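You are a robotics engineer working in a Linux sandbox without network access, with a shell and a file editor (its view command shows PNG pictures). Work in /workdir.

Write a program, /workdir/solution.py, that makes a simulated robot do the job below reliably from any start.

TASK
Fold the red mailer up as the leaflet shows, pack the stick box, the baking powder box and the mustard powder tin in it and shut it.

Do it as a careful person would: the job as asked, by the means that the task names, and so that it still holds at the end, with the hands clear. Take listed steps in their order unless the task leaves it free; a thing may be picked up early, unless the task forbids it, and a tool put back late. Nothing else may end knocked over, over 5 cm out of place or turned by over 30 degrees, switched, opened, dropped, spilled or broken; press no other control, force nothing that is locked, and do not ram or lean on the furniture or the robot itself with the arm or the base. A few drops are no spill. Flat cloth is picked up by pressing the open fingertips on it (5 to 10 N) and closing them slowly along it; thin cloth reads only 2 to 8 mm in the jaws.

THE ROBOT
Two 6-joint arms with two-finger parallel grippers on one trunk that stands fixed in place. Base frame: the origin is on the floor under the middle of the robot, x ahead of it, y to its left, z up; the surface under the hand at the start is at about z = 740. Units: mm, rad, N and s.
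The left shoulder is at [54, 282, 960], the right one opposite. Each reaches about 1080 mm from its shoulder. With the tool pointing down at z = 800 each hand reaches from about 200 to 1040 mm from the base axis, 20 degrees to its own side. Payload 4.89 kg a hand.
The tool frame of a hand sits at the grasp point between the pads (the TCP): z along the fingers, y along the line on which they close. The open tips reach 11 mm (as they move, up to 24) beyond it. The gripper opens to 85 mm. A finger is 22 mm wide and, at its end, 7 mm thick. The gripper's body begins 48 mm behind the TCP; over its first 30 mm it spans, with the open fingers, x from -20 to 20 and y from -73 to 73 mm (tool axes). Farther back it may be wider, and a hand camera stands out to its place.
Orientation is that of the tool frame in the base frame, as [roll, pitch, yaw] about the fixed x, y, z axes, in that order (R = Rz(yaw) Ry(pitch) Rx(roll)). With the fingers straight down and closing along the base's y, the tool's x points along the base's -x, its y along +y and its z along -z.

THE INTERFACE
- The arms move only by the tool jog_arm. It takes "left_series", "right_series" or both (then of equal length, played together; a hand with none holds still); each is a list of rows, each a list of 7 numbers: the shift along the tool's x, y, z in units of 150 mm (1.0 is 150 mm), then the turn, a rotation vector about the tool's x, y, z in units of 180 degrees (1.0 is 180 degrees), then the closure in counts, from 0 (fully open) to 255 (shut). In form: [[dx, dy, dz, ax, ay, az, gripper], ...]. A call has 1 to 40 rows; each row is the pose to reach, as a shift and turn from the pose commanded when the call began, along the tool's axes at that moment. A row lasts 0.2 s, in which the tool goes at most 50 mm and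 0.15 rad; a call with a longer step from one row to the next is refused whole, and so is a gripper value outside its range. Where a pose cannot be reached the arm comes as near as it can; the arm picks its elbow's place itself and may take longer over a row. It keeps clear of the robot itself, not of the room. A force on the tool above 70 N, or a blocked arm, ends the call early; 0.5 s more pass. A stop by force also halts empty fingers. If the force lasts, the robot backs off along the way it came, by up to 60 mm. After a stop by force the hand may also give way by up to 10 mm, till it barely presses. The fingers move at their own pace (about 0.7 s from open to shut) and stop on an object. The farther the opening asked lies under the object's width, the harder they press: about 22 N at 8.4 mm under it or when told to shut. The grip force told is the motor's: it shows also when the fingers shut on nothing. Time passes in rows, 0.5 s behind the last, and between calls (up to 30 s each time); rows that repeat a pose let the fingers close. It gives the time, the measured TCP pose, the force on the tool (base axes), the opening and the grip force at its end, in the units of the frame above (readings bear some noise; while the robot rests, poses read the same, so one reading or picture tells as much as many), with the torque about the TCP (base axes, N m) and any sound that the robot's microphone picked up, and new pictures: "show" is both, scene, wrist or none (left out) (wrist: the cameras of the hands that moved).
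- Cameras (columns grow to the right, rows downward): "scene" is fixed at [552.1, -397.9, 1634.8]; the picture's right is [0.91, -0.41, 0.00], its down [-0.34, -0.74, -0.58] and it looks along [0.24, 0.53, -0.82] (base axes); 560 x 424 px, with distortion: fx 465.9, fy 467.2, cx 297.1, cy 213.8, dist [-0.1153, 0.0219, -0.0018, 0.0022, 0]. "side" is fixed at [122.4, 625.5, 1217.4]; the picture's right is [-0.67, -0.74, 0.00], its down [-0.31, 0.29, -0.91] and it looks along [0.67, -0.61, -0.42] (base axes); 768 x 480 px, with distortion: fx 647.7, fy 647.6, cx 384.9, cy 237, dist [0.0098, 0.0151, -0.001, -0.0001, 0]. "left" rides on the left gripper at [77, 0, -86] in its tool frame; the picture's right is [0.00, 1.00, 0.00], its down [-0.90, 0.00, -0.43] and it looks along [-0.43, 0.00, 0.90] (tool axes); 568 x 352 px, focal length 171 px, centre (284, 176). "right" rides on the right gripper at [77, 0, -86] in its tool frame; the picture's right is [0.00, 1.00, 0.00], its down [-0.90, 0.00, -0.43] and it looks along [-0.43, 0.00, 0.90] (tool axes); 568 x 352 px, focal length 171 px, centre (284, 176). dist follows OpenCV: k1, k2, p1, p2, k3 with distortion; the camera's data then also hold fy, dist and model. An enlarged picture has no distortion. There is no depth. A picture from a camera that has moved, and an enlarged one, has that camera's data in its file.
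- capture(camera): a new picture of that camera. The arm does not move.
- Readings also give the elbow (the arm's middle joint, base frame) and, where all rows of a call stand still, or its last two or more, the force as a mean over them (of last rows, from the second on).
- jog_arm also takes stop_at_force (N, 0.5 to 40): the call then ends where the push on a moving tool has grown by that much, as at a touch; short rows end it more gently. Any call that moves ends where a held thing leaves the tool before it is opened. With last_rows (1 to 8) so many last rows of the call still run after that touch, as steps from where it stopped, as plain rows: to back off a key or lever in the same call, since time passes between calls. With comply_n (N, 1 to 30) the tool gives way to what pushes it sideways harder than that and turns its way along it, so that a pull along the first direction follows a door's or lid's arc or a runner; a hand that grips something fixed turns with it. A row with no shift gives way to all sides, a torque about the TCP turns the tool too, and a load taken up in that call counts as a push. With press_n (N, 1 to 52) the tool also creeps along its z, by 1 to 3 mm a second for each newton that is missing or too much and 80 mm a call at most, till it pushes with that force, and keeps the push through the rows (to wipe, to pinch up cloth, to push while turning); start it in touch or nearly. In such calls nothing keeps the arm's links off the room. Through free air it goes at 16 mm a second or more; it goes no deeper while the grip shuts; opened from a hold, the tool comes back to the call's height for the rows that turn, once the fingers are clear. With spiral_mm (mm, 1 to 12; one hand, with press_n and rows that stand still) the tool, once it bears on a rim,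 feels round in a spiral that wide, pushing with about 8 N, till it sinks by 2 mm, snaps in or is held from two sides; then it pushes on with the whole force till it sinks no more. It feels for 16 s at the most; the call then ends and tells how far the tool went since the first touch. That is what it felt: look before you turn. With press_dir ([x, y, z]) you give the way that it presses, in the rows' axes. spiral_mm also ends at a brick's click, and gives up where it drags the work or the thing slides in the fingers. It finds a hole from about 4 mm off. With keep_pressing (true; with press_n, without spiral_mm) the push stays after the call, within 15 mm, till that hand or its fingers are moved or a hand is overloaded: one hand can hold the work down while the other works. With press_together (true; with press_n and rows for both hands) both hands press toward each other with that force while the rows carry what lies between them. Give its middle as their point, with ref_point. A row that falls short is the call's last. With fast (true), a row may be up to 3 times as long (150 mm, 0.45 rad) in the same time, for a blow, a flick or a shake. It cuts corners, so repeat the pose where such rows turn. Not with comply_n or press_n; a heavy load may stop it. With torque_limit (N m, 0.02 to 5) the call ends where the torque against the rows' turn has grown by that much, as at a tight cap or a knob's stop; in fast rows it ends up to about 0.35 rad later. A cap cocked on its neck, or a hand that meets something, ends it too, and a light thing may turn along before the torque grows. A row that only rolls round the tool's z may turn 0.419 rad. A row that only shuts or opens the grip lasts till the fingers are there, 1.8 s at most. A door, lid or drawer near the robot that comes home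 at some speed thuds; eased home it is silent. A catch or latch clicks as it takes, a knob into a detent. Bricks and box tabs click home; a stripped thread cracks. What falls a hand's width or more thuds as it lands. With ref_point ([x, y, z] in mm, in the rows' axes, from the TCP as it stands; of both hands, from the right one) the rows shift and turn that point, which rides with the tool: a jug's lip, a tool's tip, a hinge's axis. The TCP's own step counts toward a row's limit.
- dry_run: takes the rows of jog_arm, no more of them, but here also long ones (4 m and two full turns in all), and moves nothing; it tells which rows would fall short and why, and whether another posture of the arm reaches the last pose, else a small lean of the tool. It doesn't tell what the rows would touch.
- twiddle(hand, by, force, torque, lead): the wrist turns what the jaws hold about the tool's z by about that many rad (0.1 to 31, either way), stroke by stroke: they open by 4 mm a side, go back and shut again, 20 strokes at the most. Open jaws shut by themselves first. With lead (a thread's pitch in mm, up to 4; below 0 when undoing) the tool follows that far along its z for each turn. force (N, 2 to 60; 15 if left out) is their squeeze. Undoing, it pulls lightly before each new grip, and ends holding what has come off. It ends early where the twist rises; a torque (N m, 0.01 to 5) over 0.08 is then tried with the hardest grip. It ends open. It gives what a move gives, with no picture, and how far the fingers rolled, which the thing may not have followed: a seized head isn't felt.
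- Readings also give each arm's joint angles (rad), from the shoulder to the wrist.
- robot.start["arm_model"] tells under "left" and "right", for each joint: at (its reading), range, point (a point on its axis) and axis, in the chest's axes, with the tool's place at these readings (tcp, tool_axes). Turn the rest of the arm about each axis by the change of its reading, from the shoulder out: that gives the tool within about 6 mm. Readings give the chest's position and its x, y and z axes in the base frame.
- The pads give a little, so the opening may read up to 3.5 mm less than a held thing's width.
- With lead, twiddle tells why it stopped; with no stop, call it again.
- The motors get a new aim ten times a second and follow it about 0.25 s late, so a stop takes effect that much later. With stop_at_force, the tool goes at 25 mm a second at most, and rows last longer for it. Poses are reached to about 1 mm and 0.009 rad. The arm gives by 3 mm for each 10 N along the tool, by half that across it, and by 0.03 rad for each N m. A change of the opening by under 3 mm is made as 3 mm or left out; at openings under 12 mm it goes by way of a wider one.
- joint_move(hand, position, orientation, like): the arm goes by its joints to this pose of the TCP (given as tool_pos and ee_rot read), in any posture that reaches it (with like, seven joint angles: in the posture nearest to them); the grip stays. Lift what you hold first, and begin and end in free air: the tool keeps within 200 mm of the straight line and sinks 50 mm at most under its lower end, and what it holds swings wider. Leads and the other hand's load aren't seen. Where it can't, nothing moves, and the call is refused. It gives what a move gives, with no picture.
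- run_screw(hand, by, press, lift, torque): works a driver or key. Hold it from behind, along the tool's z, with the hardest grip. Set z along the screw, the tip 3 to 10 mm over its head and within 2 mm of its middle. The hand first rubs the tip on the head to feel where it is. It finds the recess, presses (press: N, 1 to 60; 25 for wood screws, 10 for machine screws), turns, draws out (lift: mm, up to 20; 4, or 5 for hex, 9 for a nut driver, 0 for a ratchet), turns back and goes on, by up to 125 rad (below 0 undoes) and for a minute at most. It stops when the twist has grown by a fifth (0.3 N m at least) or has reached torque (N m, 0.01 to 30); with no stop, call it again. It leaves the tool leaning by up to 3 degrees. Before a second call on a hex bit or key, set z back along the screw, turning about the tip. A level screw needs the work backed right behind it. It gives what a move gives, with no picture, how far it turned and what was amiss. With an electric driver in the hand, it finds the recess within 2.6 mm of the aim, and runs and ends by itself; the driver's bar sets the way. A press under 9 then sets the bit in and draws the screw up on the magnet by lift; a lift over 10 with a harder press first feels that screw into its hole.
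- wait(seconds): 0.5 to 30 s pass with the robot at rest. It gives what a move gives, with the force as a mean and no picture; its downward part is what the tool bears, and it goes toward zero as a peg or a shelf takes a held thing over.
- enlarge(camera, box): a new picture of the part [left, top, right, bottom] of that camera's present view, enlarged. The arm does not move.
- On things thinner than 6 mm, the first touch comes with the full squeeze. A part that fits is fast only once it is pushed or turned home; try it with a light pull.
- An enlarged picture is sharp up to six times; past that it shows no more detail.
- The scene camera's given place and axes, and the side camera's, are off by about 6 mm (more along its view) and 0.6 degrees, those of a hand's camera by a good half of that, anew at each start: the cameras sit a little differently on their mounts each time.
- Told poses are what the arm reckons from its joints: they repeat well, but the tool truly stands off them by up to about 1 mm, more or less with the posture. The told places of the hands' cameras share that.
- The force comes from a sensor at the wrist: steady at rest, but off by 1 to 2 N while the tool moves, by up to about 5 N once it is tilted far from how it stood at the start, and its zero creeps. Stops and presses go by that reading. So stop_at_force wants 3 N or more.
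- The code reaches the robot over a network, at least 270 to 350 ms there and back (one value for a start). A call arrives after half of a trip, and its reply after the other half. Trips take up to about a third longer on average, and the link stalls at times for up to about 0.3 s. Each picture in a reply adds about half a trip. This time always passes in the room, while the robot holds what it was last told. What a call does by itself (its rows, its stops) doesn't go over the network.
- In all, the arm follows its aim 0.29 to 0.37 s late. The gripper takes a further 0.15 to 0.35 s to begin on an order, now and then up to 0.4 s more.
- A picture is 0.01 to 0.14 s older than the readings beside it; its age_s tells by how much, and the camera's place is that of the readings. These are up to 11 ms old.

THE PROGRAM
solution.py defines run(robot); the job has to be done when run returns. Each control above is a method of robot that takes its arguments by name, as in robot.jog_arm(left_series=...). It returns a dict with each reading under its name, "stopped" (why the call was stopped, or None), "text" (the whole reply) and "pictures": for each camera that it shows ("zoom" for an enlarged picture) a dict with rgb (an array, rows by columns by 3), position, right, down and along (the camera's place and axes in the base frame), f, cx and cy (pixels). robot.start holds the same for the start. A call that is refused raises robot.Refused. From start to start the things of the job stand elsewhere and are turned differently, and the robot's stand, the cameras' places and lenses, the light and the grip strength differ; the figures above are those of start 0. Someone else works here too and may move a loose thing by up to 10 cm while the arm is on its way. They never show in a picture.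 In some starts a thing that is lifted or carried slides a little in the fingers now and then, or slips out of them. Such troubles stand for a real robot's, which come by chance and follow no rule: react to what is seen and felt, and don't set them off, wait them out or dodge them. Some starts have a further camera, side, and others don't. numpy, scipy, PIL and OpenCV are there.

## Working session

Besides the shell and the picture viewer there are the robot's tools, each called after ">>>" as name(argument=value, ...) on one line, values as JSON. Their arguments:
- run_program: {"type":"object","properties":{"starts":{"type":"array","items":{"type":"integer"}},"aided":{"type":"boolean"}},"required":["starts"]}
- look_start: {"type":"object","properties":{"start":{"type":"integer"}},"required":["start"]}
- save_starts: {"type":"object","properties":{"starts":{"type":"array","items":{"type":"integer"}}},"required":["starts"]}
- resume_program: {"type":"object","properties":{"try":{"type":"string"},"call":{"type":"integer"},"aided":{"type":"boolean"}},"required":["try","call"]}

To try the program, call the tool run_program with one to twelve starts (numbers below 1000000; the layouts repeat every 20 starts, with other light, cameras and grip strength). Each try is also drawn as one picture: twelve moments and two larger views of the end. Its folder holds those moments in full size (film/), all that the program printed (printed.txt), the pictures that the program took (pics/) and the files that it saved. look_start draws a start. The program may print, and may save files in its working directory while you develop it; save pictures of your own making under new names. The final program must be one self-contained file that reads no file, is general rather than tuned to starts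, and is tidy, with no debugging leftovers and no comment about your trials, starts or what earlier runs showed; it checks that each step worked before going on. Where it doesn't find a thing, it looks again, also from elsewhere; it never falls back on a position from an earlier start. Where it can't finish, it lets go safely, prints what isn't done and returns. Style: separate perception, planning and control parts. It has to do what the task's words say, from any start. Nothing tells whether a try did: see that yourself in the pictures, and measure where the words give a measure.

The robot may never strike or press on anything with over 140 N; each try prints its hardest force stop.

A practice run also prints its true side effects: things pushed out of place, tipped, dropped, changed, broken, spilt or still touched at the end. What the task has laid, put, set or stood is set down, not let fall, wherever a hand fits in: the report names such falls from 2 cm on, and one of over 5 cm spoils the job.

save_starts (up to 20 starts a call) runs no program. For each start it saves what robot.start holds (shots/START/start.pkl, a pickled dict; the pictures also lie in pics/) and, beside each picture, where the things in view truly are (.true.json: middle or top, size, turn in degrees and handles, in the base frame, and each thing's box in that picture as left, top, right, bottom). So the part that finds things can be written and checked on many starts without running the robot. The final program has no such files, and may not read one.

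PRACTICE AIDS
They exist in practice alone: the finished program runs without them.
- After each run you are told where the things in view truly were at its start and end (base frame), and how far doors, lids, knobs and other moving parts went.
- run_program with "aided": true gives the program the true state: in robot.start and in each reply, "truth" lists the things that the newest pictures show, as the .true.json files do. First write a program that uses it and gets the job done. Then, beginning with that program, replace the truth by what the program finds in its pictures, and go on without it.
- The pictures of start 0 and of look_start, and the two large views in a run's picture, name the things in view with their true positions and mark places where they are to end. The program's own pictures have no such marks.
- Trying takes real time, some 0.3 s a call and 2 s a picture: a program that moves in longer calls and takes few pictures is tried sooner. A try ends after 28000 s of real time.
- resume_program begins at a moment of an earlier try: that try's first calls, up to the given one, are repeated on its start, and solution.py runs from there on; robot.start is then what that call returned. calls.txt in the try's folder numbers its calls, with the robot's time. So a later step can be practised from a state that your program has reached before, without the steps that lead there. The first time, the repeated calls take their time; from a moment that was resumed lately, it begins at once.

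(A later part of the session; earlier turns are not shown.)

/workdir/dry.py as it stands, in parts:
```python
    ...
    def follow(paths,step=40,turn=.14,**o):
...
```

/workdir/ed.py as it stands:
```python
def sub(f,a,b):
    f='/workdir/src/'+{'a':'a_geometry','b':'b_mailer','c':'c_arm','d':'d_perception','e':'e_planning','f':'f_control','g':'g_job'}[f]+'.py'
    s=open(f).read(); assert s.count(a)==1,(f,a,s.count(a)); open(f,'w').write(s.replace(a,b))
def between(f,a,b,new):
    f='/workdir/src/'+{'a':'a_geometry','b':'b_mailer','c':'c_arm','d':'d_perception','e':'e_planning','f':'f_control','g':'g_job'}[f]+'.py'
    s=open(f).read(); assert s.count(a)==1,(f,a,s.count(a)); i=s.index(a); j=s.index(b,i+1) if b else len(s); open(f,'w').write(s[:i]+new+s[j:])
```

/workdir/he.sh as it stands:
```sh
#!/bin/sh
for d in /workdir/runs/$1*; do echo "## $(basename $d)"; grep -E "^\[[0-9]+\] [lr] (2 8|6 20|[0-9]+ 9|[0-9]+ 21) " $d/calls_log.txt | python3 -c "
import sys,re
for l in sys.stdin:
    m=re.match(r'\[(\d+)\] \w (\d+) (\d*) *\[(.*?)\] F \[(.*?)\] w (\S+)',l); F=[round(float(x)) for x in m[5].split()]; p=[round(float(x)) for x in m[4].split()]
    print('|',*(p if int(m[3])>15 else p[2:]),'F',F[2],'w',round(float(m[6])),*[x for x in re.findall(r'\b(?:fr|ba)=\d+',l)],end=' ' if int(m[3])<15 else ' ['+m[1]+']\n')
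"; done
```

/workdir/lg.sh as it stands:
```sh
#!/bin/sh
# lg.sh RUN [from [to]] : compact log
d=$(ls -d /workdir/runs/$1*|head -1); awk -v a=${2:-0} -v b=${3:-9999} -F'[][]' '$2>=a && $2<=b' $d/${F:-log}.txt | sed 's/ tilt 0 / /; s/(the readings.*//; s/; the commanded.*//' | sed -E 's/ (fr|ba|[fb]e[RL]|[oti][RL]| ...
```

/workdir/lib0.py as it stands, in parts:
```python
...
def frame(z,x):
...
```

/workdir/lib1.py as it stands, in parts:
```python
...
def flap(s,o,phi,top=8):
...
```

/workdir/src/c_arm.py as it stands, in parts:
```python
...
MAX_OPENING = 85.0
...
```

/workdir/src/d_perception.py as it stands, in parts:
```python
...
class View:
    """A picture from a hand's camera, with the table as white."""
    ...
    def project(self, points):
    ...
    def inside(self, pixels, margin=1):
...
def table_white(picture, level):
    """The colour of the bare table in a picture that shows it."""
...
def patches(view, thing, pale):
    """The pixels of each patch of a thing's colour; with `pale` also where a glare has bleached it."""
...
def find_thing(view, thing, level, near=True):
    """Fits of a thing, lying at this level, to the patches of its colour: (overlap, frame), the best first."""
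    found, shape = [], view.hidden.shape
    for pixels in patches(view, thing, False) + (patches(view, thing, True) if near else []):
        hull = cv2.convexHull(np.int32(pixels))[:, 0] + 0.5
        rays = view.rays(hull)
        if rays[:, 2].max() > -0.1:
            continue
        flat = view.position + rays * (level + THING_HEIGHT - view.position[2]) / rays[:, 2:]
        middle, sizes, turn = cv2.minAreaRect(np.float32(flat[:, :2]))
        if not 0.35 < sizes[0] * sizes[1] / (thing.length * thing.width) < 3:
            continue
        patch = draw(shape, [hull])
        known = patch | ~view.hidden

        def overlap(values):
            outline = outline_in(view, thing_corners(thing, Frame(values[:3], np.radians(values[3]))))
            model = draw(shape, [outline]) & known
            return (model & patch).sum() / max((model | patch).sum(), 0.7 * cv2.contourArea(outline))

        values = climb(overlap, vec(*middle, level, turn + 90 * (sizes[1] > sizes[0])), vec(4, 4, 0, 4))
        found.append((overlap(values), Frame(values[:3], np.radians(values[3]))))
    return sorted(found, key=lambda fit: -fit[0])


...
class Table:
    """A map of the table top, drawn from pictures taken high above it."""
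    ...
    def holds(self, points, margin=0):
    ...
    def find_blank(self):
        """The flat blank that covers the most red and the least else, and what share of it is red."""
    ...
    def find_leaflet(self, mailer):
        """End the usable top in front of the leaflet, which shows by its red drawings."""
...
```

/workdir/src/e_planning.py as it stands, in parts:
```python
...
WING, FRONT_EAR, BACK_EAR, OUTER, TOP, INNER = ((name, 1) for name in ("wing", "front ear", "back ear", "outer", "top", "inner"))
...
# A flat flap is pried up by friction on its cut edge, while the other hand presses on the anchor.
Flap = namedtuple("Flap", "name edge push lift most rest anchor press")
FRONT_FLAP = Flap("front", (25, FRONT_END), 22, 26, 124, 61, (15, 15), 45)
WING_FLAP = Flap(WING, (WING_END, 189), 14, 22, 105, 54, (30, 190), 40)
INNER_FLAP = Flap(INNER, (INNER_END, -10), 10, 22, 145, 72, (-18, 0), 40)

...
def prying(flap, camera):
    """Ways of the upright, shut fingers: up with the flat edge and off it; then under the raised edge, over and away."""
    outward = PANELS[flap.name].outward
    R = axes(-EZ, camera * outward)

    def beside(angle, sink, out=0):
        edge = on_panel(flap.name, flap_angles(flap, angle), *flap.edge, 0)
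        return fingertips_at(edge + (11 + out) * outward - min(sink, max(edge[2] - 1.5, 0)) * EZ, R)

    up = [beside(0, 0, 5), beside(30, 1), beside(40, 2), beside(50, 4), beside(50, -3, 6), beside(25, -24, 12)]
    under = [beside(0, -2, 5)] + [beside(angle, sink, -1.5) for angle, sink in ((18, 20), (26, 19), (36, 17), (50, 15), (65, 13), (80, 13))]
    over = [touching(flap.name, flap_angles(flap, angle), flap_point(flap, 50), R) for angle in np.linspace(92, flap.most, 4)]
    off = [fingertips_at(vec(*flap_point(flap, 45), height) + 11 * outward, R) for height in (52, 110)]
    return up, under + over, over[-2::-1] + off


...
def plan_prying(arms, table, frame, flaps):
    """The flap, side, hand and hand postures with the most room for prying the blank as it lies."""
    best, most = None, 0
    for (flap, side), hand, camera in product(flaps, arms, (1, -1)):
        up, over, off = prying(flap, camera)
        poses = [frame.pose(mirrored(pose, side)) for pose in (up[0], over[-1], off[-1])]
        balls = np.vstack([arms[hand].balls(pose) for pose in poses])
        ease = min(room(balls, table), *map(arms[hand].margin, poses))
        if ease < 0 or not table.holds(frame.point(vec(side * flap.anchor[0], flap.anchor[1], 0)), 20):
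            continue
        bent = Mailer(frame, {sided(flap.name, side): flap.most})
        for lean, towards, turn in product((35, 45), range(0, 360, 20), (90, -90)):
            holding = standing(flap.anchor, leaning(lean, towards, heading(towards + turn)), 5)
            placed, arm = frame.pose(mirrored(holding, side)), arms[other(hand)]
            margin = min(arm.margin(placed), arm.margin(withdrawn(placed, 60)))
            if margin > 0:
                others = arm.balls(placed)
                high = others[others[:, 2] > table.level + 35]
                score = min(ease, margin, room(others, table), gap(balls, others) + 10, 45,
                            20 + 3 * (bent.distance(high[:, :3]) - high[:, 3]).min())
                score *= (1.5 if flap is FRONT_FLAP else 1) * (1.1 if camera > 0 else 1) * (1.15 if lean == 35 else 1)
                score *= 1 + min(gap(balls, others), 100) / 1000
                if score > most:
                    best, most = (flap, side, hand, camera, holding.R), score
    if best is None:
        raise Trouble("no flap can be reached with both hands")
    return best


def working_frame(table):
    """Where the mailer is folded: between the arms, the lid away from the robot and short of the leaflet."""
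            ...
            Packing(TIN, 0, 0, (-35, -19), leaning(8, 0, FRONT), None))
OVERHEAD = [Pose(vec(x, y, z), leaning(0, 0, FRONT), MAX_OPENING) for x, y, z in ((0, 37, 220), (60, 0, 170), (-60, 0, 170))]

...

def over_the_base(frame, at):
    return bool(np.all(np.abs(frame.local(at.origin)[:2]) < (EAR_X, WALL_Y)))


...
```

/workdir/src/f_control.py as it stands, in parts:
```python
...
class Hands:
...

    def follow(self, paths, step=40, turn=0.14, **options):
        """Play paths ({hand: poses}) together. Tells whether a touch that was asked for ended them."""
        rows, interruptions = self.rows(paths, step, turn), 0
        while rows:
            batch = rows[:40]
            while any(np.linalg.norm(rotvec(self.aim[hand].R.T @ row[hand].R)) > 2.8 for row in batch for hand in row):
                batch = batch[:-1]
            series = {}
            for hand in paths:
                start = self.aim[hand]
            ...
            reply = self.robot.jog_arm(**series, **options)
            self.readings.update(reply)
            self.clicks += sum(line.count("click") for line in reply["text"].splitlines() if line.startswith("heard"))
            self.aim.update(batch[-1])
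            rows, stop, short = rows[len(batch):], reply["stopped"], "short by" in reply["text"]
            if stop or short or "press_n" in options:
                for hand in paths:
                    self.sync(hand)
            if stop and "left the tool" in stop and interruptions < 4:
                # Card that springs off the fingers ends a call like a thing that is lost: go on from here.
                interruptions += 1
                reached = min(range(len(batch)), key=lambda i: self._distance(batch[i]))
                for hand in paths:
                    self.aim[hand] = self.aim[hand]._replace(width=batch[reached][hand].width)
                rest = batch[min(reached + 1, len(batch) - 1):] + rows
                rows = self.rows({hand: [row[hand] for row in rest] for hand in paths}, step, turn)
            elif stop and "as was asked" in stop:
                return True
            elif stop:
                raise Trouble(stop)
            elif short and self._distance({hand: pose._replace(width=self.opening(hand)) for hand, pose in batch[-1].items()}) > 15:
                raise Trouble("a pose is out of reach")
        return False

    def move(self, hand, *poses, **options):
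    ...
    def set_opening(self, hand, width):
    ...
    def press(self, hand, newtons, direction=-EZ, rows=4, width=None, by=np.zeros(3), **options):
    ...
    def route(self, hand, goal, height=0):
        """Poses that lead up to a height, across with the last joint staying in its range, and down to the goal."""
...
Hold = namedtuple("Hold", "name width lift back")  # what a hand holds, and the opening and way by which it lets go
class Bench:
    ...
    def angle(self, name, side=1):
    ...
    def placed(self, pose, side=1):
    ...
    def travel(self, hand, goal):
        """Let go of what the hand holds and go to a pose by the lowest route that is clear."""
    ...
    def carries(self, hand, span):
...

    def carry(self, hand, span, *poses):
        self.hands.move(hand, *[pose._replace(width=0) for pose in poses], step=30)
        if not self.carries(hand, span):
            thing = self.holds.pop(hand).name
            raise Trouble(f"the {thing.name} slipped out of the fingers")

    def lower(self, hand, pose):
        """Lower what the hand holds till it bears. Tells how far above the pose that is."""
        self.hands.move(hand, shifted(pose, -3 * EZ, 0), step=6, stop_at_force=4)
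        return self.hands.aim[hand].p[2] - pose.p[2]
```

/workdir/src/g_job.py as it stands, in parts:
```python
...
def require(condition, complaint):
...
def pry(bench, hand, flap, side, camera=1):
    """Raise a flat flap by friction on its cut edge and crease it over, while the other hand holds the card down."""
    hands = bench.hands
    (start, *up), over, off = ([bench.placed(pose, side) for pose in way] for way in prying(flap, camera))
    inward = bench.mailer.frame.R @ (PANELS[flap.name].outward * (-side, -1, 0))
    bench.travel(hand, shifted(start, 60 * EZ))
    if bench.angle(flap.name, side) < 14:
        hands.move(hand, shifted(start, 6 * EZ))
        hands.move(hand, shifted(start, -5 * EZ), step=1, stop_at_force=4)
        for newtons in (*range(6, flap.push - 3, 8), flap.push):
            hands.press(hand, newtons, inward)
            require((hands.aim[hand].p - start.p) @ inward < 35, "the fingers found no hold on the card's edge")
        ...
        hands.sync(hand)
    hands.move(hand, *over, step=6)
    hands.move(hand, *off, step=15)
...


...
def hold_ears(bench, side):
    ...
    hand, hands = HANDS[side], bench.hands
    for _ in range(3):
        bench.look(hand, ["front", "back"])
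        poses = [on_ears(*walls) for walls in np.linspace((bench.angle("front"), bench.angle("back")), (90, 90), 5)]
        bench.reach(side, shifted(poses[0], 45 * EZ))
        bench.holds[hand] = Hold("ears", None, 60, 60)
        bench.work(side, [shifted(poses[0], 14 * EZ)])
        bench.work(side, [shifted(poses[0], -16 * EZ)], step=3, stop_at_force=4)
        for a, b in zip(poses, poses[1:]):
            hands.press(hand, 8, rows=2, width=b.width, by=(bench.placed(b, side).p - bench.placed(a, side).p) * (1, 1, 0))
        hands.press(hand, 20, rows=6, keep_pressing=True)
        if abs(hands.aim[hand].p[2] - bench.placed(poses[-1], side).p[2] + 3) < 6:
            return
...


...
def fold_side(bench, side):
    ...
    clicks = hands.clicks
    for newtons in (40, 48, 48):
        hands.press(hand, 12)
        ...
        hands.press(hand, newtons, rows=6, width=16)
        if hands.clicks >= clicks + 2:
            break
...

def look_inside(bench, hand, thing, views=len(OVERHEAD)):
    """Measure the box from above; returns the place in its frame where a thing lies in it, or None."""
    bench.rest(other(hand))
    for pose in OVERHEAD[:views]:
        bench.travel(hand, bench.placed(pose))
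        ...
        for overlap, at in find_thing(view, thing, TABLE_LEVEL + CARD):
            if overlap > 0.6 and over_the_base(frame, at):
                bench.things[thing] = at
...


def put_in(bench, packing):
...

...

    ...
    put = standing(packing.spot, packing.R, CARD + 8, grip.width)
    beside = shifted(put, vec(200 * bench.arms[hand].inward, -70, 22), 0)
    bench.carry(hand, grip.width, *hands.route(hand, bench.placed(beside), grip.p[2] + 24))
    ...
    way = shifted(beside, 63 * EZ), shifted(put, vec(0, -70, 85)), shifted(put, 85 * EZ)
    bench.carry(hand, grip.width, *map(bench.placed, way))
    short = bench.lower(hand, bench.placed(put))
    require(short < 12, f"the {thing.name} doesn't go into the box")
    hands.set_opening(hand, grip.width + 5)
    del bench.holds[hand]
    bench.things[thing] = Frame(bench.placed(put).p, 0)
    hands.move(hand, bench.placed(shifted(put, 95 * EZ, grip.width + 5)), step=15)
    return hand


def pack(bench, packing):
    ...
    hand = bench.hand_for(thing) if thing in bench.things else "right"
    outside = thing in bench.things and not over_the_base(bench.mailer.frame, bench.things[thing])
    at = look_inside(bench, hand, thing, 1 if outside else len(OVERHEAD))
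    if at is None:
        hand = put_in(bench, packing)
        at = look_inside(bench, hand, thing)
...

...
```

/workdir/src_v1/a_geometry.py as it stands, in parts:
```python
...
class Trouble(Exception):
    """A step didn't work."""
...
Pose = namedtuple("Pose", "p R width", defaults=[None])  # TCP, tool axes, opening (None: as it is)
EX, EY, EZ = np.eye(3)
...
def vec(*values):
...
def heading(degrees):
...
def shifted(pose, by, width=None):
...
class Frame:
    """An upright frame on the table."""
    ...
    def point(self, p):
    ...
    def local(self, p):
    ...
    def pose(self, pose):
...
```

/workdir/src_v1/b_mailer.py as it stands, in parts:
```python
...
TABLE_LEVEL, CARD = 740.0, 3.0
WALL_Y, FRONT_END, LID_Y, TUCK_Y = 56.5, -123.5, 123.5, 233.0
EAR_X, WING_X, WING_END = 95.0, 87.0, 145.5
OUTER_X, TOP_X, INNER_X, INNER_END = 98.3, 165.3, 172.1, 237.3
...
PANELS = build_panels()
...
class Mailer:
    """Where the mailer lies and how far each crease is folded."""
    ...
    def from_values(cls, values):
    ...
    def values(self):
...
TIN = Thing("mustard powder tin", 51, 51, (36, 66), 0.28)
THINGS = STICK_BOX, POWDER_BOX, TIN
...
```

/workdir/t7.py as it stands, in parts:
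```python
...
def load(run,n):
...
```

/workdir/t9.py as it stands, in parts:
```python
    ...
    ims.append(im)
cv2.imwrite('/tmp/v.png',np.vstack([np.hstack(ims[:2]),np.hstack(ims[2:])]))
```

```bash
cd /workdir; python3 - <<'E'
from ed import *
# pry: keep the push along the whole arc
between('e','    up = [beside(0, 0, 5)','    under =','''    up = [beside(angle, np.interp(angle, (20, 50), (0, 4))) for angle in (*range(21), *range(23, 51, 3))]
    clear = [beside(50, -3, 6), beside(25, -24, 12)]
''')
sub('e','return up, under + over, over[-2::-1] + off','return up, clear, under + over, over[-2::-1] + off')
sub('e','"""Ways of the upright, shut fingers: up with the flat edge and off it; then under the raised edge, over and away."""','"""Ways of the upright, shut fingers: up with the flat edge; clear of it; under the raised edge and over; away."""')
sub('e','up, over, off = prying(flap, camera)','up, _, over, off = prying(flap, camera)')
sub('e','INNER_FLAP = Flap(INNER, (INNER_END, -10), 10, 22,','INNER_FLAP = Flap(INNER, (INNER_END, -10), 13,')
sub('e','(WING_END, 189), 14, 22,','(WING_END, 189), 14,')
sub('e','(25, FRONT_END), 22, 26,','(25, FRONT_END), 22,')
sub('e','"name edge push lift most','"name edge push most')
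between('g','    (start, *up), over, off =','    hands.move(hand, *over, step=6)','''    up, clear, over, off = ([bench.placed(pose, side) for pose in way] for way in prying(flap, camera))
    inward = bench.mailer.frame.R @ (PANELS[flap.name].outward * (-side, -1, 0))
    start = shifted(up[0], -5 * inward)
    bench.travel(hand, shifted(start, 60 * EZ))
    if bench.angle(flap.name, side) < 14:
        hands.move(hand, shifted(start, 6 * EZ))
        hands.move(hand, shifted(start, -5 * EZ), step=1, stop_at_force=4)
        for newtons in (*range(6, flap.push - 3, 8), flap.push):
            hands.press(hand, newtons, inward)
            require((hands.aim[hand].p - start.p) @ inward < 35, "the fingers found no hold on the card's edge")
        edge = hands.aim[hand]
        hands.move(hand, *[shifted(edge, pose.p - up[0].p) for pose in up[1:]],
                   press_n=flap.push, press_dir=list(map(float, inward @ edge.R)))
        hands.move(hand, *clear, step=6)
''')
sub('g','''        for a, b in zip(poses, poses[1:]):
''','''        for a, b in zip(poses, poses[1:]):
            hands.press(hand, 8, rows=3)
''')
between('g','    for newtons in (40, 48, 48):','        if hands.clicks >= clicks + 2:','''    for _ in range(3):
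        hands.press(hand, 12)
        hands.press(hand, 12, width=0)
        hands.press(hand, 50, rows=6)
        hands.press(hand, 50, rows=9, width=16)
''')
E
cat > t10.py <<'E'
exec(open('t7.py').read())
for f in sorted(glob.glob('runs/0[56][0-9]*/look*.pkl')):
    L=pickle.load(open(f,'rb'))
    if L['tool'][1][2,2]>-0.99 or not isinstance(L.get('truth'),dict): continue
    L,v=load(f.split('/')[1],f[-8:-4]); m=Mailer.from_values(L['fit'])
    for th in THINGS:
        t=L['truth'].get(th.name); inside=t and over_the_base(m.frame,Frame(t['centre'],0))
        r=[(round(o,2),round(float(np.linalg.norm(fr.origin[:2]-t['centre'][:2])),1) if t else None) for o,fr in find_thing(v,th,743) if over_the_base(m.frame,fr)]
        if r or inside: print(f.split('/')[1],f[-8:-4],th.name[:5],'IN' if inside else 'out',r)
E
python3 t10.py | tail -70
```

```text
058_start3 0401 stick IN [(np.float64(0.93), 2.1), (np.float64(0.9), 0.6)]
058_start3 0401 bakin IN [(np.float64(0.94), 1.3), (np.float64(0.93), 0.9)]
058_start3 0401 musta IN [(np.float64(0.91), 1.2)]
058_start3 0402 stick IN [(np.float64(0.93), 1.4), (np.float64(0.9), 2.1)]
058_start3 0402 bakin IN [(np.float64(0.94), 1.0), (np.float64(0.93), 0.9)]
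058_start3 0402 musta IN [(np.float64(0.8), 3.0), (np.float64(0.36), 20.5), (np.float64(0.33), 54.1)]
058_start3 0403 stick IN [(np.float64(0.92), 1.7), (np.float64(0.9), 2.1)]
058_start3 0403 bakin IN [(np.float64(0.93), 0.9), (np.float64(0.93), 0.9)]
058_start3 0403 musta IN [(np.float64(0.74), 3.2), (np.float64(0.39), 17.7), (np.float64(0.31), 51.0)]
059_start4 0384 stick IN [(np.float64(0.92), 1.9), (np.float64(0.9), 2.4)]
059_start4 0391 stick IN [(np.float64(0.9), 3.1), (np.float64(0.89), 3.1)]
059_start4 0394 stick IN [(np.float64(0.91), 2.7), (np.float64(0.9), 2.9)]
059_start4 0411 stick IN [(np.float64(0.91), 2.4), (np.float64(0.91), 2.5)]
059_start4 0411 bakin IN [(np.float64(0.93), 0.5), (np.float64(0.93), 0.4)]
059_start4 0411 musta out [(np.float64(0.38), 448.7)]
059_start4 0418 stick IN [(np.float64(0.91), 2.1), (np.float64(0.89), 2.4)]
059_start4 0418 bakin IN [(np.float64(0.92), 1.0), (np.float64(0.9), 1.5)]
059_start4 0419 stick IN [(np.float64(0.92), 1.9), (np.float64(0.91), 2.2)]
059_start4 0419 bakin IN [(np.float64(0.92), 1.2), (np.float64(0.9), 0.8)]
059_start4 0436 stick IN [(np.float64(0.92), 1.8), (np.float64(0.91), 1.8)]
059_start4 0436 bakin IN [(np.float64(0.93), 1.1), (np.float64(0.92), 1.3)]
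059_start4 0436 musta IN [(np.float64(0.48), 13.2), (np.float64(0.31), 57.7)]
059_start4 0438 stick IN [(np.float64(0.91), 3.3), (np.float64(0.9), 3.1)]
059_start4 0438 bakin IN [(np.float64(0.9), 1.8), (np.float64(0.89), 2.2)]
059_start4 0438 musta IN [(np.float64(0.91), 2.9), (np.float64(0.88), 1.6), (np.float64(0.61), 70.8)]
062_start0 0336 stick IN [(np.float64(0.93), 1.1), (np.float64(0.92), 1.1)]
062_start0 0343 stick IN [(np.float64(0.92), 2.7), (np.float64(0.91), 3.4)]
062_start0 0346 stick IN [(np.float64(0.94), 4.0), (np.float64(0.93), 5.1)]
062_start0 0363 stick IN [(np.float64(0.93), 4.9), (np.float64(0.92), 4.9)]
062_start0 0363 bakin IN [(np.float64(0.95), 2.7), (np.float64(0.93), 2.8)]
062_start0 0363 musta out [(np.float64(0.78), 466.3)]
062_start0 0370 stick IN [(np.float64(0.93), 3.9), (np.float64(0.92), 4.6)]
062_start0 0370 bakin IN [(np.float64(0.92), 1.8), (np.float64(0.92), 1.6)]
062_start0 0370 musta out [(np.float64(0.51), 426.3)]
062_start0 0371 stick IN [(np.float64(0.93), 4.9), (np.float64(0.92), 4.6)]
062_start0 0371 bakin IN [(np.float64(0.92), 2.3), (np.float64(0.92), 2.1)]
062_start0 0371 musta out [(np.float64(0.56), 428.9)]
062_start0 0388 stick IN [(np.float64(0.93), 4.4), (np.float64(0.92), 4.9)]
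062_start0 0388 bakin IN [(np.float64(0.94), 1.7), (np.float64(0.94), 1.7)]
062_start0 0388 musta IN [(np.float64(0.96), 3.2), (np.float64(0.09), 47.1)]
062_start1 0349 stick IN [(np.float64(0.92), 2.5), (np.float64(0.92), 2.8)]
062_start1 0356 stick IN [(np.float64(0.92), 2.8), (np.float64(0.9), 2.2)]
062_start1 0359 stick IN [(np.float64(0.88), 3.0), (np.float64(0.88), 3.5)]
062_start1 0373 stick IN [(np.float64(0.93), 2.7), (np.float64(0.92), 2.7)]
062_start1 0374 stick IN [(np.float64(0.91), 2.5), (np.float64(0.9), 1.7)]
062_start1 0391 stick IN [(np.float64(0.92), 2.6), (np.float64(0.9), 2.4)]
062_start1 0391 bakin IN [(np.float64(0.91), 1.8), (np.float64(0.88), 2.8)]
062_start1 0391 musta out [(np.float64(0.66), 302.2), (np.float64(0.32), 339.8)]
062_start1 0398 stick IN [(np.float64(0.91), 2.7), (np.float64(0.91), 2.2)]
062_start1 0398 bakin IN [(np.float64(0.91), 2.0), (np.float64(0.9), 2.0)]
062_start1 0398 musta out [(np.float64(0.59), 276.2)]
062_start1 0399 stick IN [(np.float64(0.92), 2.5), (np.float64(0.9), 2.0)]
062_start1 0399 bakin IN [(np.float64(0.95), 1.5), (np.float64(0.95), 2.0)]
062_start1 0399 musta out [(np.float64(0.65), 301.8)]
062_start5 0331 stick IN [(np.float64(0.93), 1.9), (np.float64(0.93), 2.1)]
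062_start5 0338 stick IN [(np.float64(0.92), 3.3), (np.float64(0.91), 3.3)]
062_start5 0341 stick IN [(np.float64(0.93), 3.1), (np.float64(0.93), 3.0)]
062_start5 0358 stick IN [(np.float64(0.92), 3.4), (np.float64(0.88), 3.1)]
062_start5 0358 bakin IN [(np.float64(0.91), 2.9), (np.float64(0.89), 1.3)]
062_start5 0358 musta out [(np.float64(0.42), 433.1), (np.float64(0.36), 457.6)]
062_start5 0365 stick IN [(np.float64(0.91), 3.9), (np.float64(0.89), 4.1)]
062_start5 0365 bakin IN [(np.float64(0.94), 0.9), (np.float64(0.94), 0.9)]
062_start5 0366 stick IN [(np.float64(0.91), 3.9), (np.float64(0.89), 3.8)]
062_start5 0366 bakin IN [(np.float64(0.91), 0.5), (np.float64(0.9), 1.3)]
062_start5 0383 stick IN [(np.float64(0.91), 2.8), (np.float64(0.88), 3.3)]
062_start5 0383 bakin IN [(np.float64(0.95), 1.2), (np.float64(0.94), 1.5)]
062_start5 0383 musta IN [(np.float64(0.52), 10.0), (np.float64(0.38), 54.1)]
062_start5 0385 stick IN [(np.float64(0.9), 3.5), (np.float64(0.88), 4.8)]
062_start5 0385 bakin IN [(np.float64(0.9), 2.2), (np.float64(0.87), 3.0)]
062_start5 0385 musta IN [(np.float64(0.9), 3.3), (np.float64(0.86), 2.0), (np.float64(0.37), 61.2)]
```

```bash
cd /workdir; python3 - <<'E'
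exec(open('t7.py').read())
rows=[]
for r,n in (('058_start3',403),('059_start4',436),('062_start5',383),('062_start0',363),('062_start0',388),('059_start4',438)):
    L,v=load(r,n); m=Mailer.from_values(L['fit']); c=v.project(m.frame.point(vec(0,0,10)))[0].astype(int)
    sl=np.s_[max(0,c[1]-70):c[1]+70,c[0]-105:c[0]+105]
    hue,s,val=cv2.split(cv2.cvtColor(v.colour,cv2.COLOR_RGB2HSV))
    a=np.uint8(np.clip(v.colour*230,0,255))[sl]; b=np.zeros(hue.shape+(3,),np.uint8)
    for p in patches(v,TIN,True): b[p[:,1],p[:,0]]=(90,90,255)
    for p in patches(v,TIN,False): b[p[:,1],p[:,0]]=(255,255,0)
    rows.append(cv2.resize(np.vstack([a,b[sl]]),(420,560)))
    t=L['truth'][TIN.name]['centre']; q=v.project(vec(*t[:2],761)+np.array([heading(a)*18 for a in range(0,360,45)]))[0].astype(int)
    if (q>0).all() and v.inside(q).all(): print(r,n,[(round(hue[y,x]),round(float(s[y,x]),2),round(float(val[y,x]),2)) for x,y in q], L['picture']['rgb'][q[0,1],q[0,0]], L['white'])
Image.fromarray(np.vstack([np.hstack(rows[:3]),np.hstack(rows[3:])])).save('/tmp/v.png')
E
```

```text
058_start3 403 [(41, 0.44, 1.04), (40, 0.33, 1.07), (35, 0.13, 1.17), (212, 0.12, 1.53), (26, 0.05, 1.22), (204, 0.09, 1.49), (38, 0.22, 0.99), (41, 0.41, 0.98)] [195 157  94] [188.4 177.5 163.3]
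059_start4 436 [(41, 0.32, 0.99), (46, 0.24, 1.0), (216, 0.15, 1.17), (64, 0.06, 1.0), (29, 0.08, 0.85), (37, 0.12, 0.98), (172, 0.06, 1.06), (39, 0.29, 0.99)] [252 211 142] [255.7 238.6 213.5]
062_start5 383 [(38, 0.28, 0.91), (39, 0.24, 0.98), (48, 0.03, 1.05), (212, 0.07, 1.13), (37, 0.05, 1.02), (212, 0.04, 1.1), (36, 0.15, 0.97), (37, 0.29, 0.92)] [221 190 148] [238.9 229.1 221.9]
062_start0 388 [(38, 0.3, 0.92), (38, 0.2, 0.96), (214, 0.12, 1.19), (34, 0.15, 0.9), (35, 0.18, 0.84), (36, 0.18, 0.85), (203, 0.08, 1.15), (38, 0.27, 0.92)] [220 185 129] [241.5 228.5 202.2]
059_start4 438 [(45, 0.81, 0.9), (45, 0.79, 0.91), (43, 0.71, 0.87), (43, 0.63, 0.84), (39, 0.46, 0.65), (41, 0.5, 0.83), (42, 0.6, 0.79), (44, 0.74, 0.83)] [228 168  34] [255.7 238.6 213.5]
```

View /tmp/v.png

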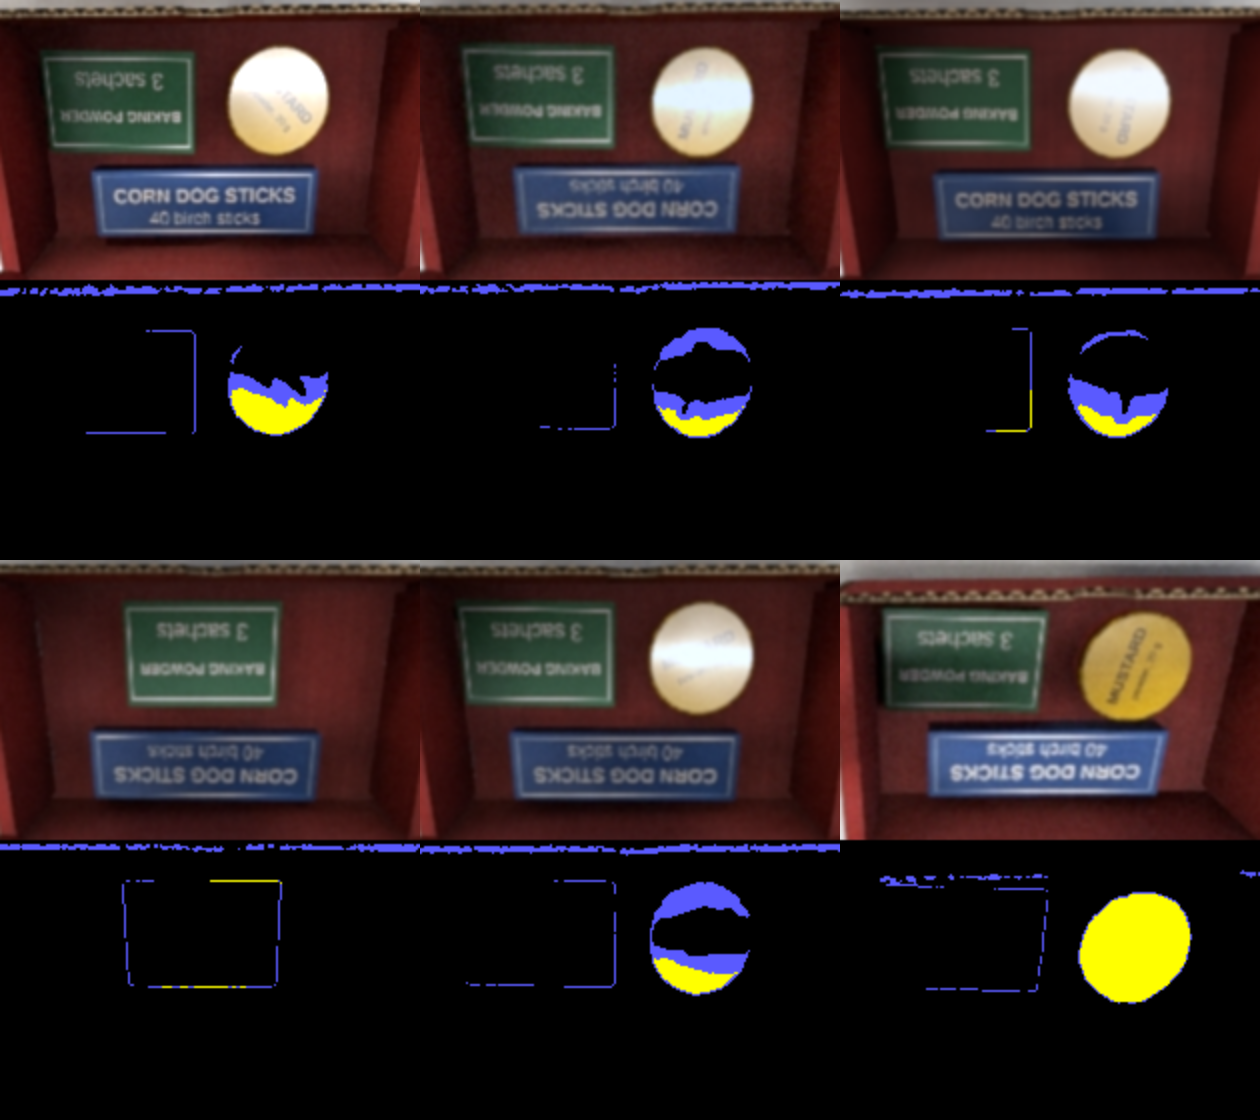

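```bash
cd /workdir; python3 - <<'E'
from ed import *
sub('d','''        found.append((overlap(values), Frame(values[:3], np.radians(values[3]))))''','''        filled = min(1, len(pixels) / (0.4 * patch.sum()))
        found.append((filled * overlap(values), Frame(values[:3], np.radians(values[3]))))''')
E
python3 t10.py | grep -E "musta|\(0\.[0-7]" | sed 's/np.float64//g' | tail -32; python3 - <<'E'
exec(open('t7.py').read())
from lay import layout
for s in range(20):
    S=pickle.load(open(f'shots/{s}/start.pkl','rb')); V=[]
    for h in('left','right'):
        P=S['pictures'][h]; V.append(View(h,P,Pose(np.array(S[h+'_tool_pos']),Rotation.from_euler('xyz',S[h+'_ee_rot']).as_matrix()),table_white(P,740),np.zeros(6)))
    tab=Table(V,740); sc,m=tab.find_blank(); tab.find_leaflet(m); g=working_frame(tab).origin[0]
    print((s,int(tab.front),int(g),int(g-tab.front)),end=' ')
E
```

```text
057_start3 0384 musta out [((0.09), 334.8)]
057_start3 0401 musta IN [((0.56), 9.8)]
058_start3 0401 musta IN [((0.91), 1.2)]
058_start3 0402 musta IN [((0.8), 3.0), ((0.36), 20.5), ((0.08), 54.1)]
058_start3 0403 musta IN [((0.74), 3.2), ((0.39), 17.7), ((0.08), 51.0)]
059_start4 0411 musta out [((0.06), 448.7)]
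059_start4 0436 musta IN [((0.48), 13.2), ((0.06), 57.7)]
059_start4 0438 musta IN [((0.91), 2.9), ((0.88), 1.6), ((0.09), 70.8)]
062_start0 0363 musta out [((0.1), 466.3)]
062_start0 0370 musta out [((0.09), 426.3)]
062_start0 0371 musta out [((0.1), 428.9)]
062_start0 0388 musta IN [((0.96), 3.2), ((0.09), 47.1)]
062_start1 0391 musta out [((0.11), 302.2), ((0.08), 339.8)]
062_start1 0398 musta out [((0.08), 276.2)]
062_start1 0399 musta out [((0.09), 301.8)]
062_start5 0358 musta out [((0.07), 433.1), ((0.07), 457.6)]
062_start5 0383 musta IN [((0.52), 10.0), ((0.09), 54.1)]
062_start5 0385 musta IN [((0.9), 3.3), ((0.86), 2.0), ((0.09), 61.2)]
(0, 546, 636, 90) (1, 402, 522, 120) (2, 406, 518, 112) (3, 446, 590, 144) (4, 498, 590, 92) (5, 354, 474, 120) (6, 546, 636, 90) (7, 546, 636, 90) (8, 446, 590, 144) (9, 398, 550, 152) (10, 494, 590, 96) (11, 398, 590, 192) (12, 450, 590, 140) (13, 498, 590, 92) (14, 546, 636, 90) (15, 398, 558, 160) (16, 358, 502, 144) (17, 450, 590, 140) (18, 450, 590, 140) (19, 546, 636, 90) 
```

```bash
cd /workdir; python3 - <<'E'
from ed import *
sub('f','''    def follow(self, paths, step=40, turn=0.14, **options):
        """Play paths ({hand: poses}) together. Tells whether a touch that was asked for ended them."""''','''    def follow(self, paths, step=40, turn=0.14, carrying=False, **options):
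        """Play paths ({hand: poses}) together. Tells whether a touch that was asked for, or a lost load, ended them."""''')
sub('f','''            if stop and "left the tool" in stop and interruptions < 4:''','''            if stop and ("as was asked" in stop or carrying and "left the tool" in stop):
                return True
            if stop and "left the tool" in stop and interruptions < 4:''')
sub('f','''            elif stop and "as was asked" in stop:
                return True
''','')
between('f','    def carry(self','    def lower(','''    def carry(self, hand, span, *poses):
        lost = self.hands.move(hand, *[pose._replace(width=0) for pose in poses], step=30, carrying=True)
        thing = self.holds[hand].name
        self.things[thing] = Frame((*self.hands.aim[hand].p[:2], TABLE_LEVEL), 0)
        if lost or not self.carries(hand, span):
            self.holds[hand] = Hold(None, MAX_OPENING, 60, 0)
            raise Trouble(f"the {thing.name} slipped out of the fingers")

''')
sub('g','vec(200 * bench.arms[hand].inward, -70, 22), 0)','vec(200 * bench.arms[hand].inward, -35, 22), 0)')
between('g','    bench.carry(hand, grip.width, *map(bench.placed, way))','    hands.move(hand, bench.placed(shifted(put, 95','''    bench.carry(hand, grip.width, *map(bench.placed, way))
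    if bench.lower(hand, bench.placed(put)) > 12:
        bench.carry(hand, grip.width, *map(bench.placed, way[::-1]))
        bench.carry(hand, grip.width, *hands.route(hand, shifted(grip, 20 * EZ, 0)))
        raise Trouble(f"the {thing.name} doesn't go into the box")
    hands.set_opening(hand, grip.width + 5)
    del bench.holds[hand]
''')
between('g','    outside = thing in bench.things','    if at is None:\n        hand = put_in','''    outside = thing in bench.things and not over_the_base(bench.mailer.frame, bench.things[thing], 70)
    at = None if outside else look_inside(bench, hand, thing)
''')
sub('g','def look_inside(bench, hand, thing, views=len(OVERHEAD)):','def look_inside(bench, hand, thing):')
sub('g','for pose in OVERHEAD[:views]:','for pose in OVERHEAD:')
sub('g','if overlap > 0.6 and over_the_base','if overlap > 0.72 and over_the_base')
sub('e','''def over_the_base(frame, at):
    return bool(np.all(np.abs(frame.local(at.origin)[:2]) < (EAR_X, WALL_Y)))''','''def over_the_base(frame, at, margin=0):
    return bool(np.all(np.abs(frame.local(at.origin)[:2]) - margin < (EAR_X, WALL_Y)))''')
sub('e','((0, 37, 220), (60, 0, 170), (-60, 0, 170))]','((0, 37, 220), (60, 0, 170), (-60, 0, 170), (0, -30, 150))]')
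E
python3 build.py stop="fold the wings" resume=062_start2:184
```

```text
(no output)
```

>>> resume_program(try="062_start2", call=184, aided=true)

```text
start 2: the program ran to its end; ended at 690 s after 84 calls; force stops 1, the hardest at 78 N; side effects: gift box right side is still touched; gift box right inner is still touched; gift box left inner is still touched; picture: runs/063_start2/film.png
truly, at the start (base frame, mm): red mailer middle [572.0, 24.0, 741.0], turned 70.0 degrees; stick box middle [536.0, 350.0, 749.0], turned 67.0 degrees; red mailer inside top [568.0, 25.0, 743.0], turned 70.0 degrees; baking powder box middle [435.0, -341.0, 749.0], turned -1.0 degrees; mustard powder tin middle [566.0, -306.0, 749.0], turned -156.0 degrees; red mailer right wall top middle [630.0, 182.0, 741.0], turned to 0.0 degrees (shut 90.0, open 0.0); red mailer right inner wall middle [643.0, 216.0, 741.0], turned to 0.0 degrees (shut 90.0, open 0.0); red mailer right outer wall middle [618.0, 148.0, 741.0], turned to -0.0 degrees (shut 90.0, open 0.0); red mailer right back ear middle [530.0, 167.0, 741.0], turned to 0.0 degrees (shut 90.0, open 0.0); red mailer right front ear middle [697.0, 106.0, 741.0], turned to -0.0 degrees (shut 90.0, open 0.0); red mailer right lid wing middle [443.0, 190.0, 741.0], turned to 0.0 degrees (shut 90.0, open 0.0); red mailer back wall middle [487.0, 55.0, 741.0], turned to -0.0 degrees (shut 90.0, open 0.0); red mailer front wall middle [656.0, -7.0, 741.0], turned to 0.0 degrees (shut 90.0, open 0.0); red mailer lid middle [405.0, 85.0, 741.0], turned to -0.0 degrees (shut 90.0, open 0.0); red mailer left front ear middle [614.0, -120.0, 741.0], turned to -0.0 degrees (shut 90.0, open 0.0); mailer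 leaflet middle [942.0, 55.0, 873.0], turned -89.0 degrees
truly, at the end (base frame, mm): red mailer middle [532.0, -9.0, 751.0], turned -91.0 degrees; stick box middle [593.0, 385.0, 749.0], turned 0.0 degrees; red mailer inside top [536.0, -9.0, 753.0], turned -91.0 degrees; baking powder box middle [435.0, -341.0, 749.0], turned -1.0 degrees; mustard powder tin middle [571.0, -336.0, 749.0], turned -161.0 degrees; red mailer right wall top middle [529.0, -109.0, 809.0], turned to 89.6 degrees (shut 90.0, open 0.0); red mailer right front ear middle [498.0, -106.0, 774.0], turned to 90.0 degrees (shut 90.0, open 0.0); red mailer left inner wall middle [535.0, 128.0, 854.0], turned to 42.1 degrees (shut 90.0, open 0.0); red mailer right inner wall middle [530.0, -103.0, 776.0], turned to 90.8 degrees (shut 90.0, open 0.0); red mailer right outer wall middle [529.0, -110.0, 775.0], turned to 90.4 degrees (shut 90.0, open 0.0); red mailer right back ear middle [561.0, -107.0, 774.0], turned to 90.0 degrees (shut 90.0, open 0.0); red mailer left wall top middle [535.0, 130.0, 819.0], turned to -1.0 degrees (shut 90.0, open 0.0); red mailer left lid wing middle [585.0, 89.0, 884.0], turned to -1.2 degrees (shut 90.0, open 0.0); red mailer right lid wing middle [571.0, -132.0, 860.0], turned to 19.0 degrees (shut 90.0, open 0.0); red mailer left outer wall middle [534.0, 108.0, 789.0], turned to 49.1 degrees (shut 90.0, open 0.0); red mailer left front ear middle [503.0, 85.0, 793.0], turned to 86.8 degrees (shut 90.0, open 0.0)
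truly, parts that move: red mailer right wall top turns from 90 (shut) to 0 (open) degrees: 0 at the start, -1.4 to 94.6 on the way, 89.6 at the end; red mailer right inner wall turns from 90 (shut) to 0 (open) degrees: 0 at the start, 0 to 137 on the way, 90.8 at the end; red mailer right outer wall turns from 90 (shut) to 0 (open) degrees: -0 at the start, -0 to 91.3 on the way, 90.4 at the end; red mailer right back ear turns from 90 (shut) to 0 (open) degrees: 0 at the start, -15.6 to 158.2 on the way, 90 at the end; red mailer right front ear turns from 90 (shut) to 0 (open) degrees: -0 at the start, -11.6 to 162.4 on the way, 90 at the end; red mailer right lid wing turns from 90 (shut) to 0 (open) degrees: 0 at the start, 0 to 104.1 on the way, 19 at the end; red mailer back wall turns from 90 (shut) to 0 (open) degrees: -0 at the start, -0.1 to 147.2 on the way, 89.7 at the end; red mailer front wall turns from 90 (shut) to 0 (open) degrees: 0 at the start, 0 to 144.3 on the way, 90.4 at the end
fold the side walls: stopped in row 9 (left hand): the force on the tool passed its limit at 78 N (the readings are from after the stop); the commanded pose is now the measured one
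```

```bash
cd /workdir; ./pr.sh 063; ./he.sh 063; awk -F'[][]' '$2>=222' runs/063_start2/calls_log.txt | sed -E 's/\.0,/,/g; s/  +/ /g; s/ (oR|feR|beR|li|fr|ba|wR|feL|beL)=[0-9]+//g' | cut -c1-150 | tail -42;  ./lg.sh 063 240
```

```text
## 063_start2
[192] > pry right ('inner', 1) 1 : | 30 13 F 6 0 3 tR=14 iR=33 | 6 F 0 0 0 iR=11 | 37 F 1 0 1 oR=4 tR=10 iR=137 | 14 F 0 0 -1 iR=70 | 18 F -1 1 -3
[253] > pry left ('inner', 1) -1 : | 30 13 F -7 -2 6 tL=13 iL=36 | 6 F 2 0 0 iL=12 | 37 F 0 0 1 tL=9 iL=137 | 14 F 1 0 0 iL=70 | 18 F 1 -2 0
## 063_start2
| 84 F 3 w 71 | 82 F 4 w 57 | 81 F 6 w 41 | 80 F 8 w 30 | -102 2 73 F 13 w 33 [230]
[224] l 3 8 [-100.6 4.4 81.4] F [1.3 0.7 3.6] w 71.0 [525, 0, 741.0] -88.0 0 tR=7 iR=118
[225] l 2 8 [-101.2 3.5 81.7] F [1.2 0.7 4.2] w 57.0 [525, 0, 741.0] -88.0 0 tR=7 iR=118
[226] l 3 8 [-101.2 3.8 81.5] F [0.8 0.5 6.5] w 57.0 [525, 0, 741.0] -88.0 0 tR=7 iR=118
[227] l 2 8 [-101.6 2.1 80.6] F [ 1.1 -0.4 6.3] w 41.3 [525, 0, 741.0] -88.0 0 tR=7 iR=118
[228] l 3 8 [-102. 2.3 79.7] F [ 1. -1. 6.5] w 41.6 [525, 0, 741.0] -88.0 0 tR=7 iR=118
[229] l 2 8 [-102.4 1.3 79.6] F [ 1.1 -0.2 7.5] w 30.1 [525, 0, 741.0] -88.0 0 tR=7 iR=118
[230] l 6 20 [-101.8 2.5 72.9] F [ 1.5 0.5 13.4] w 32.9 [525, 0, 742.0] -88.0 0 tR=6 iR=119
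[231] r 12 [90.5 5.7 64. ] F [-3. 1.3 11. ] w 18.9 [525, 2, 741.0] -88.0 0 tR=24 iR=136
[232] r 1 [91.7 3. 58.5] F [-0.3 0.9 -0.6] w 16.1 [525, 2, 742.0] -88.0 0 tR=40 iR=128
[233] r 1 [92.6 2.8 57.4] F [-6.2 0.4 4.8] w 15.0 [525, 2, 741.0] -88.0 0 tR=41 iR=129
[234] r 2 [95.2 2.7 55.1] F [-1.9 2.1 -0.5] w 9.1 [525, 2, 742.0] -88.0 0 tR=56 iR=124
[235] r 2 [95. 2.6 54.4] F [-0.7 -0.6 0.7] w 15.0 [525, 2, 741.0] -88.0 0 tR=54 iR=121
[236] r 3 [94.6 2. 39.9] F [-1.4 0.3 0.9] w 15.0 [525, 2, 741.0] -88.0 0 tR=52 iR=124
[237] r 4 12 [95.2 1.6 33.4] F [ 1.4 -2.6 9.2] w 15.0 [525, 2, 741.0] -88.0 0 tR=54 iR=122
[238] r 4 12 [95.3 1.7 33. ] F [ 0.6 -2.1 13.6] w 9.1 [525, 2, 741.0] -88.0 0 tR=58 iR=121
[239] r 6 50 [95.3 2.1 32.4] F [ 2.6 -4.1 46.6] w 9.1 [525, 2, 741.0] -88.0 0 tR=62 iR=118
[240] r 9 50 [94.1 2. 28.9] F [ 1.9 -4.4 49. ] w 16.1 [525, 2, 741.0] -88.0 0 tR=95 iR=86
[241] r 1 [94.4 1.9 29.1] F [ 0.4 -2.4 28.9] w 16.1 [525, 2, 741.0] -88.0 0 tR=95 iR=86
[242] r 2 [94.7 1.8 30. ] F [ 0.2 -0.2 -0.1] w 55.3 [525, 2, 742.0] -88.0 0 tR=94 iR=86
[243] r 6 [95.6 1.1 97.1] F [ 0.3 0.4 -0.6] w 55.3 [525, 2, 742.0] -88.0 0 tR=94 iR=86
[244] l 4 [-102.1 1.4 109.6] F [ 1. -0.2 0. ] w 29.0 [529, 4, 741.0] -90.0 0 tR=93 iR=86
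[245] l 2 [-101.4 2.5 133.3] F [ 1.4 -0.8 0.5] w 29.0 [529, 4, 741.0] -90.0 0 tR=93 iR=86
[246] l 2 [-111.9 -8.9 191.4] F [ 0.8 -0.4 0.7] w 29.0 [529, 4, 741.0] -90.0 0 tR=93 iR=86
[247] r 10 [163.8 0.1 252.3] F [-0.5 0.8 -2.9] w 85.0 [529, 4, 741.0] -90.0 0 tR=93
[249] r 10 [ 94.9 -47.3 113.3] F [0.4 0. 0.2] w 30.4 [529, 4, 741.0] -90.0 0 tR=93 iR=86
[250] r 3 [ 95.3 -17.7 62. ] F [ 0.5 0. -0.1] w 30.4 [529, 4, 741.0] -90.0 0 tR=93 iR=86
[251] r 2 [ 95.3 -17.7 62. ] F [ 0.2 -0.1 0. ] w 9.4 [529, 4, 742.0] -90.0 0 tR=93 iR=87
[252] l 18 [-165.7 6.2 252. ] F [ 1.6 -1.5 -0.8] w 85.0 [529, 4, 742.0] -90.0 0 tR=93 iR=87
[254] l 18 [-254. -10.2 83.5] F [0.8 0.1 0.7] w 0.0 [530, 4, 742.0] -90.0 0 tR=93 iR=87
[255] l 2 [-253.2 -10.4 30.5] F [1.3 0. 0.8] w 0.0 [530, 4, 742.0] -90.0 0 tR=93 iR=87
[256] l 11 [-253.3 -10. 23.5] F [1.1 0.4 1.2] w 0.0 [530, 4, 742.0] -90.0 0 tR=93 iR=87
[257] l 4 6 [-246.8 -10.1 23.6] F [-1.1 0.2 0.3] w 0.0 [530, 3, 742.0] -91.0 0 tR=93 iR=87
[258] l 4 13 [-244. -10.1 23.8] F [-8.9 -0.1 0.3] w 0.0 [530, 1, 742.0] -91.0 0 tR=93 iR=87
[259] l 30 13 [-222.8 -9.5 73.7] F [-7.2 -1.8 5.5] w 0.0 [530, 1, 742.0] -91.0 0 tR=93 iR=87 tL=13 iL=36
[260] l 6 [-252.5 -10.8 75.4] F [1.5 0. 0.2] w 0.0 [529, 4, 742.0] -90.0 0 tR=93 iR=87 iL=12
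[261] l 37 [-133.9 -10.1 60.4] F [-0.3 -0.4 1.2] w 0.0 [530, 4, 742.0] -91.0 0 tR=93 iR=88 tL=9 iL=137
[262] l 14 [-226.7 -10.6 131.7] F [1.2 0.5 0. ] w 0.0 [530, 4, 742.0] -91.0 0 tR=93 iR=88 iL=70
[263] l 18 [-165. 6.5 250.8] F [ 1. -1.7 -0.4] w 85.0 [530, 4, 742.0] -91.0 0 tR=93 iR=88
[265] l 10 [-199.4 -7.5 107.4] F [ 1.1 -0.7 0.2] w 39.9 [530, 4, 742.0] -91.0 0 tR=93 iR=88 iL=70
[266] l 3 [-188.4 -8.2 63.6] F [ 0.9 -0.2 0.3] w 39.9 [530, 4, 742.0] -91.0 0 tR=93 iR=88 iL=70
[267] l 2 [-188. -8.5 63.4] F [ 1.6 -0.8 0.1] w 3.1 [530, 4, 742.0] -91.0 0 tR=93 iR=88 iL=73
[268] l 13 [-120.4 -4.7 144.2] F [-5.9 -0.3 -0.4] w 3.1 [532, -9, 751.0] -91.0 6 tR=90 iR=91 oL=49 iL=42
[240] heard: click, click
[248] LOOK r sup 0.72 mis 0.002 0.5s at [528.1 4.4 -90.2] err [-0.9 0.4 -0.2] fr=82/90 li=9/8 wR=20/19 feL=86/85 beL=83/83 
[248] > fold_side -1
[248] > hold_wall 1
[251] pinch side wall 9.4 [-0.1 -0.2 0. ]
[253] LOOK l sup 0.85 mis 0.000 0.5s at [528.4 5.5 -90.1] err [-0.6 1.5 -0.1] li=8/8 wR=19/19 feL=85 beL=83 
[253] > pry left ('inner', 1) -1
[264] LOOK l sup 0.87 mis 0.000 0.4s at [528.8 5.2 -90.2] err [-1.2 1.2 0.8] li=8/8 wR=19/19 feL=85 beL=83 tL=12 iL=61 
[267] pinch inner wall 3.1 [-0.8 -1.6 0.1]
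[268] STOP stopped in row 9 (left hand): the force on the tool passed its limit at 78 N 
[268] TROUBLE fold_side stopped in row 9 (left hand): the force on the tool passed its limit at 78 N 
[268] > recover
```

```bash
cd /workdir; ls runs/063_start2 runs/063_start2/film; tail -5 runs/063_start2/calls.txt | cut -c1-400; python3 view.py 'runs/063_start2/film/*' 2 640 -4:
```

```text
runs/063_start2:
calls.txt
calls_log.txt
film
film.png
log.txt
look0192.pkl
look0203.pkl
look0211.pkl
look0218.pkl
look0248.pkl
look0253.pkl
look0264.pkl
pics
printed.txt
solution.py
states.pkl

runs/063_start2/film:
00_0s.png
01_27s.png
02_62s.png
03_88s.png
04_122s.png
05_159s.png
06_217s.png
07_281s.png
08_354s.png
09_444s.png
10_587s.png
11_690s.png
264 680.0 s enlarge
265 683.6 s jog_arm
266 685.1 s jog_arm
267 687.0 s jog_arm
268 689.7 s jog_arm
4 ['08_354s.png', '09_444s.png', '10_587s.png', '11_690s.png']
```

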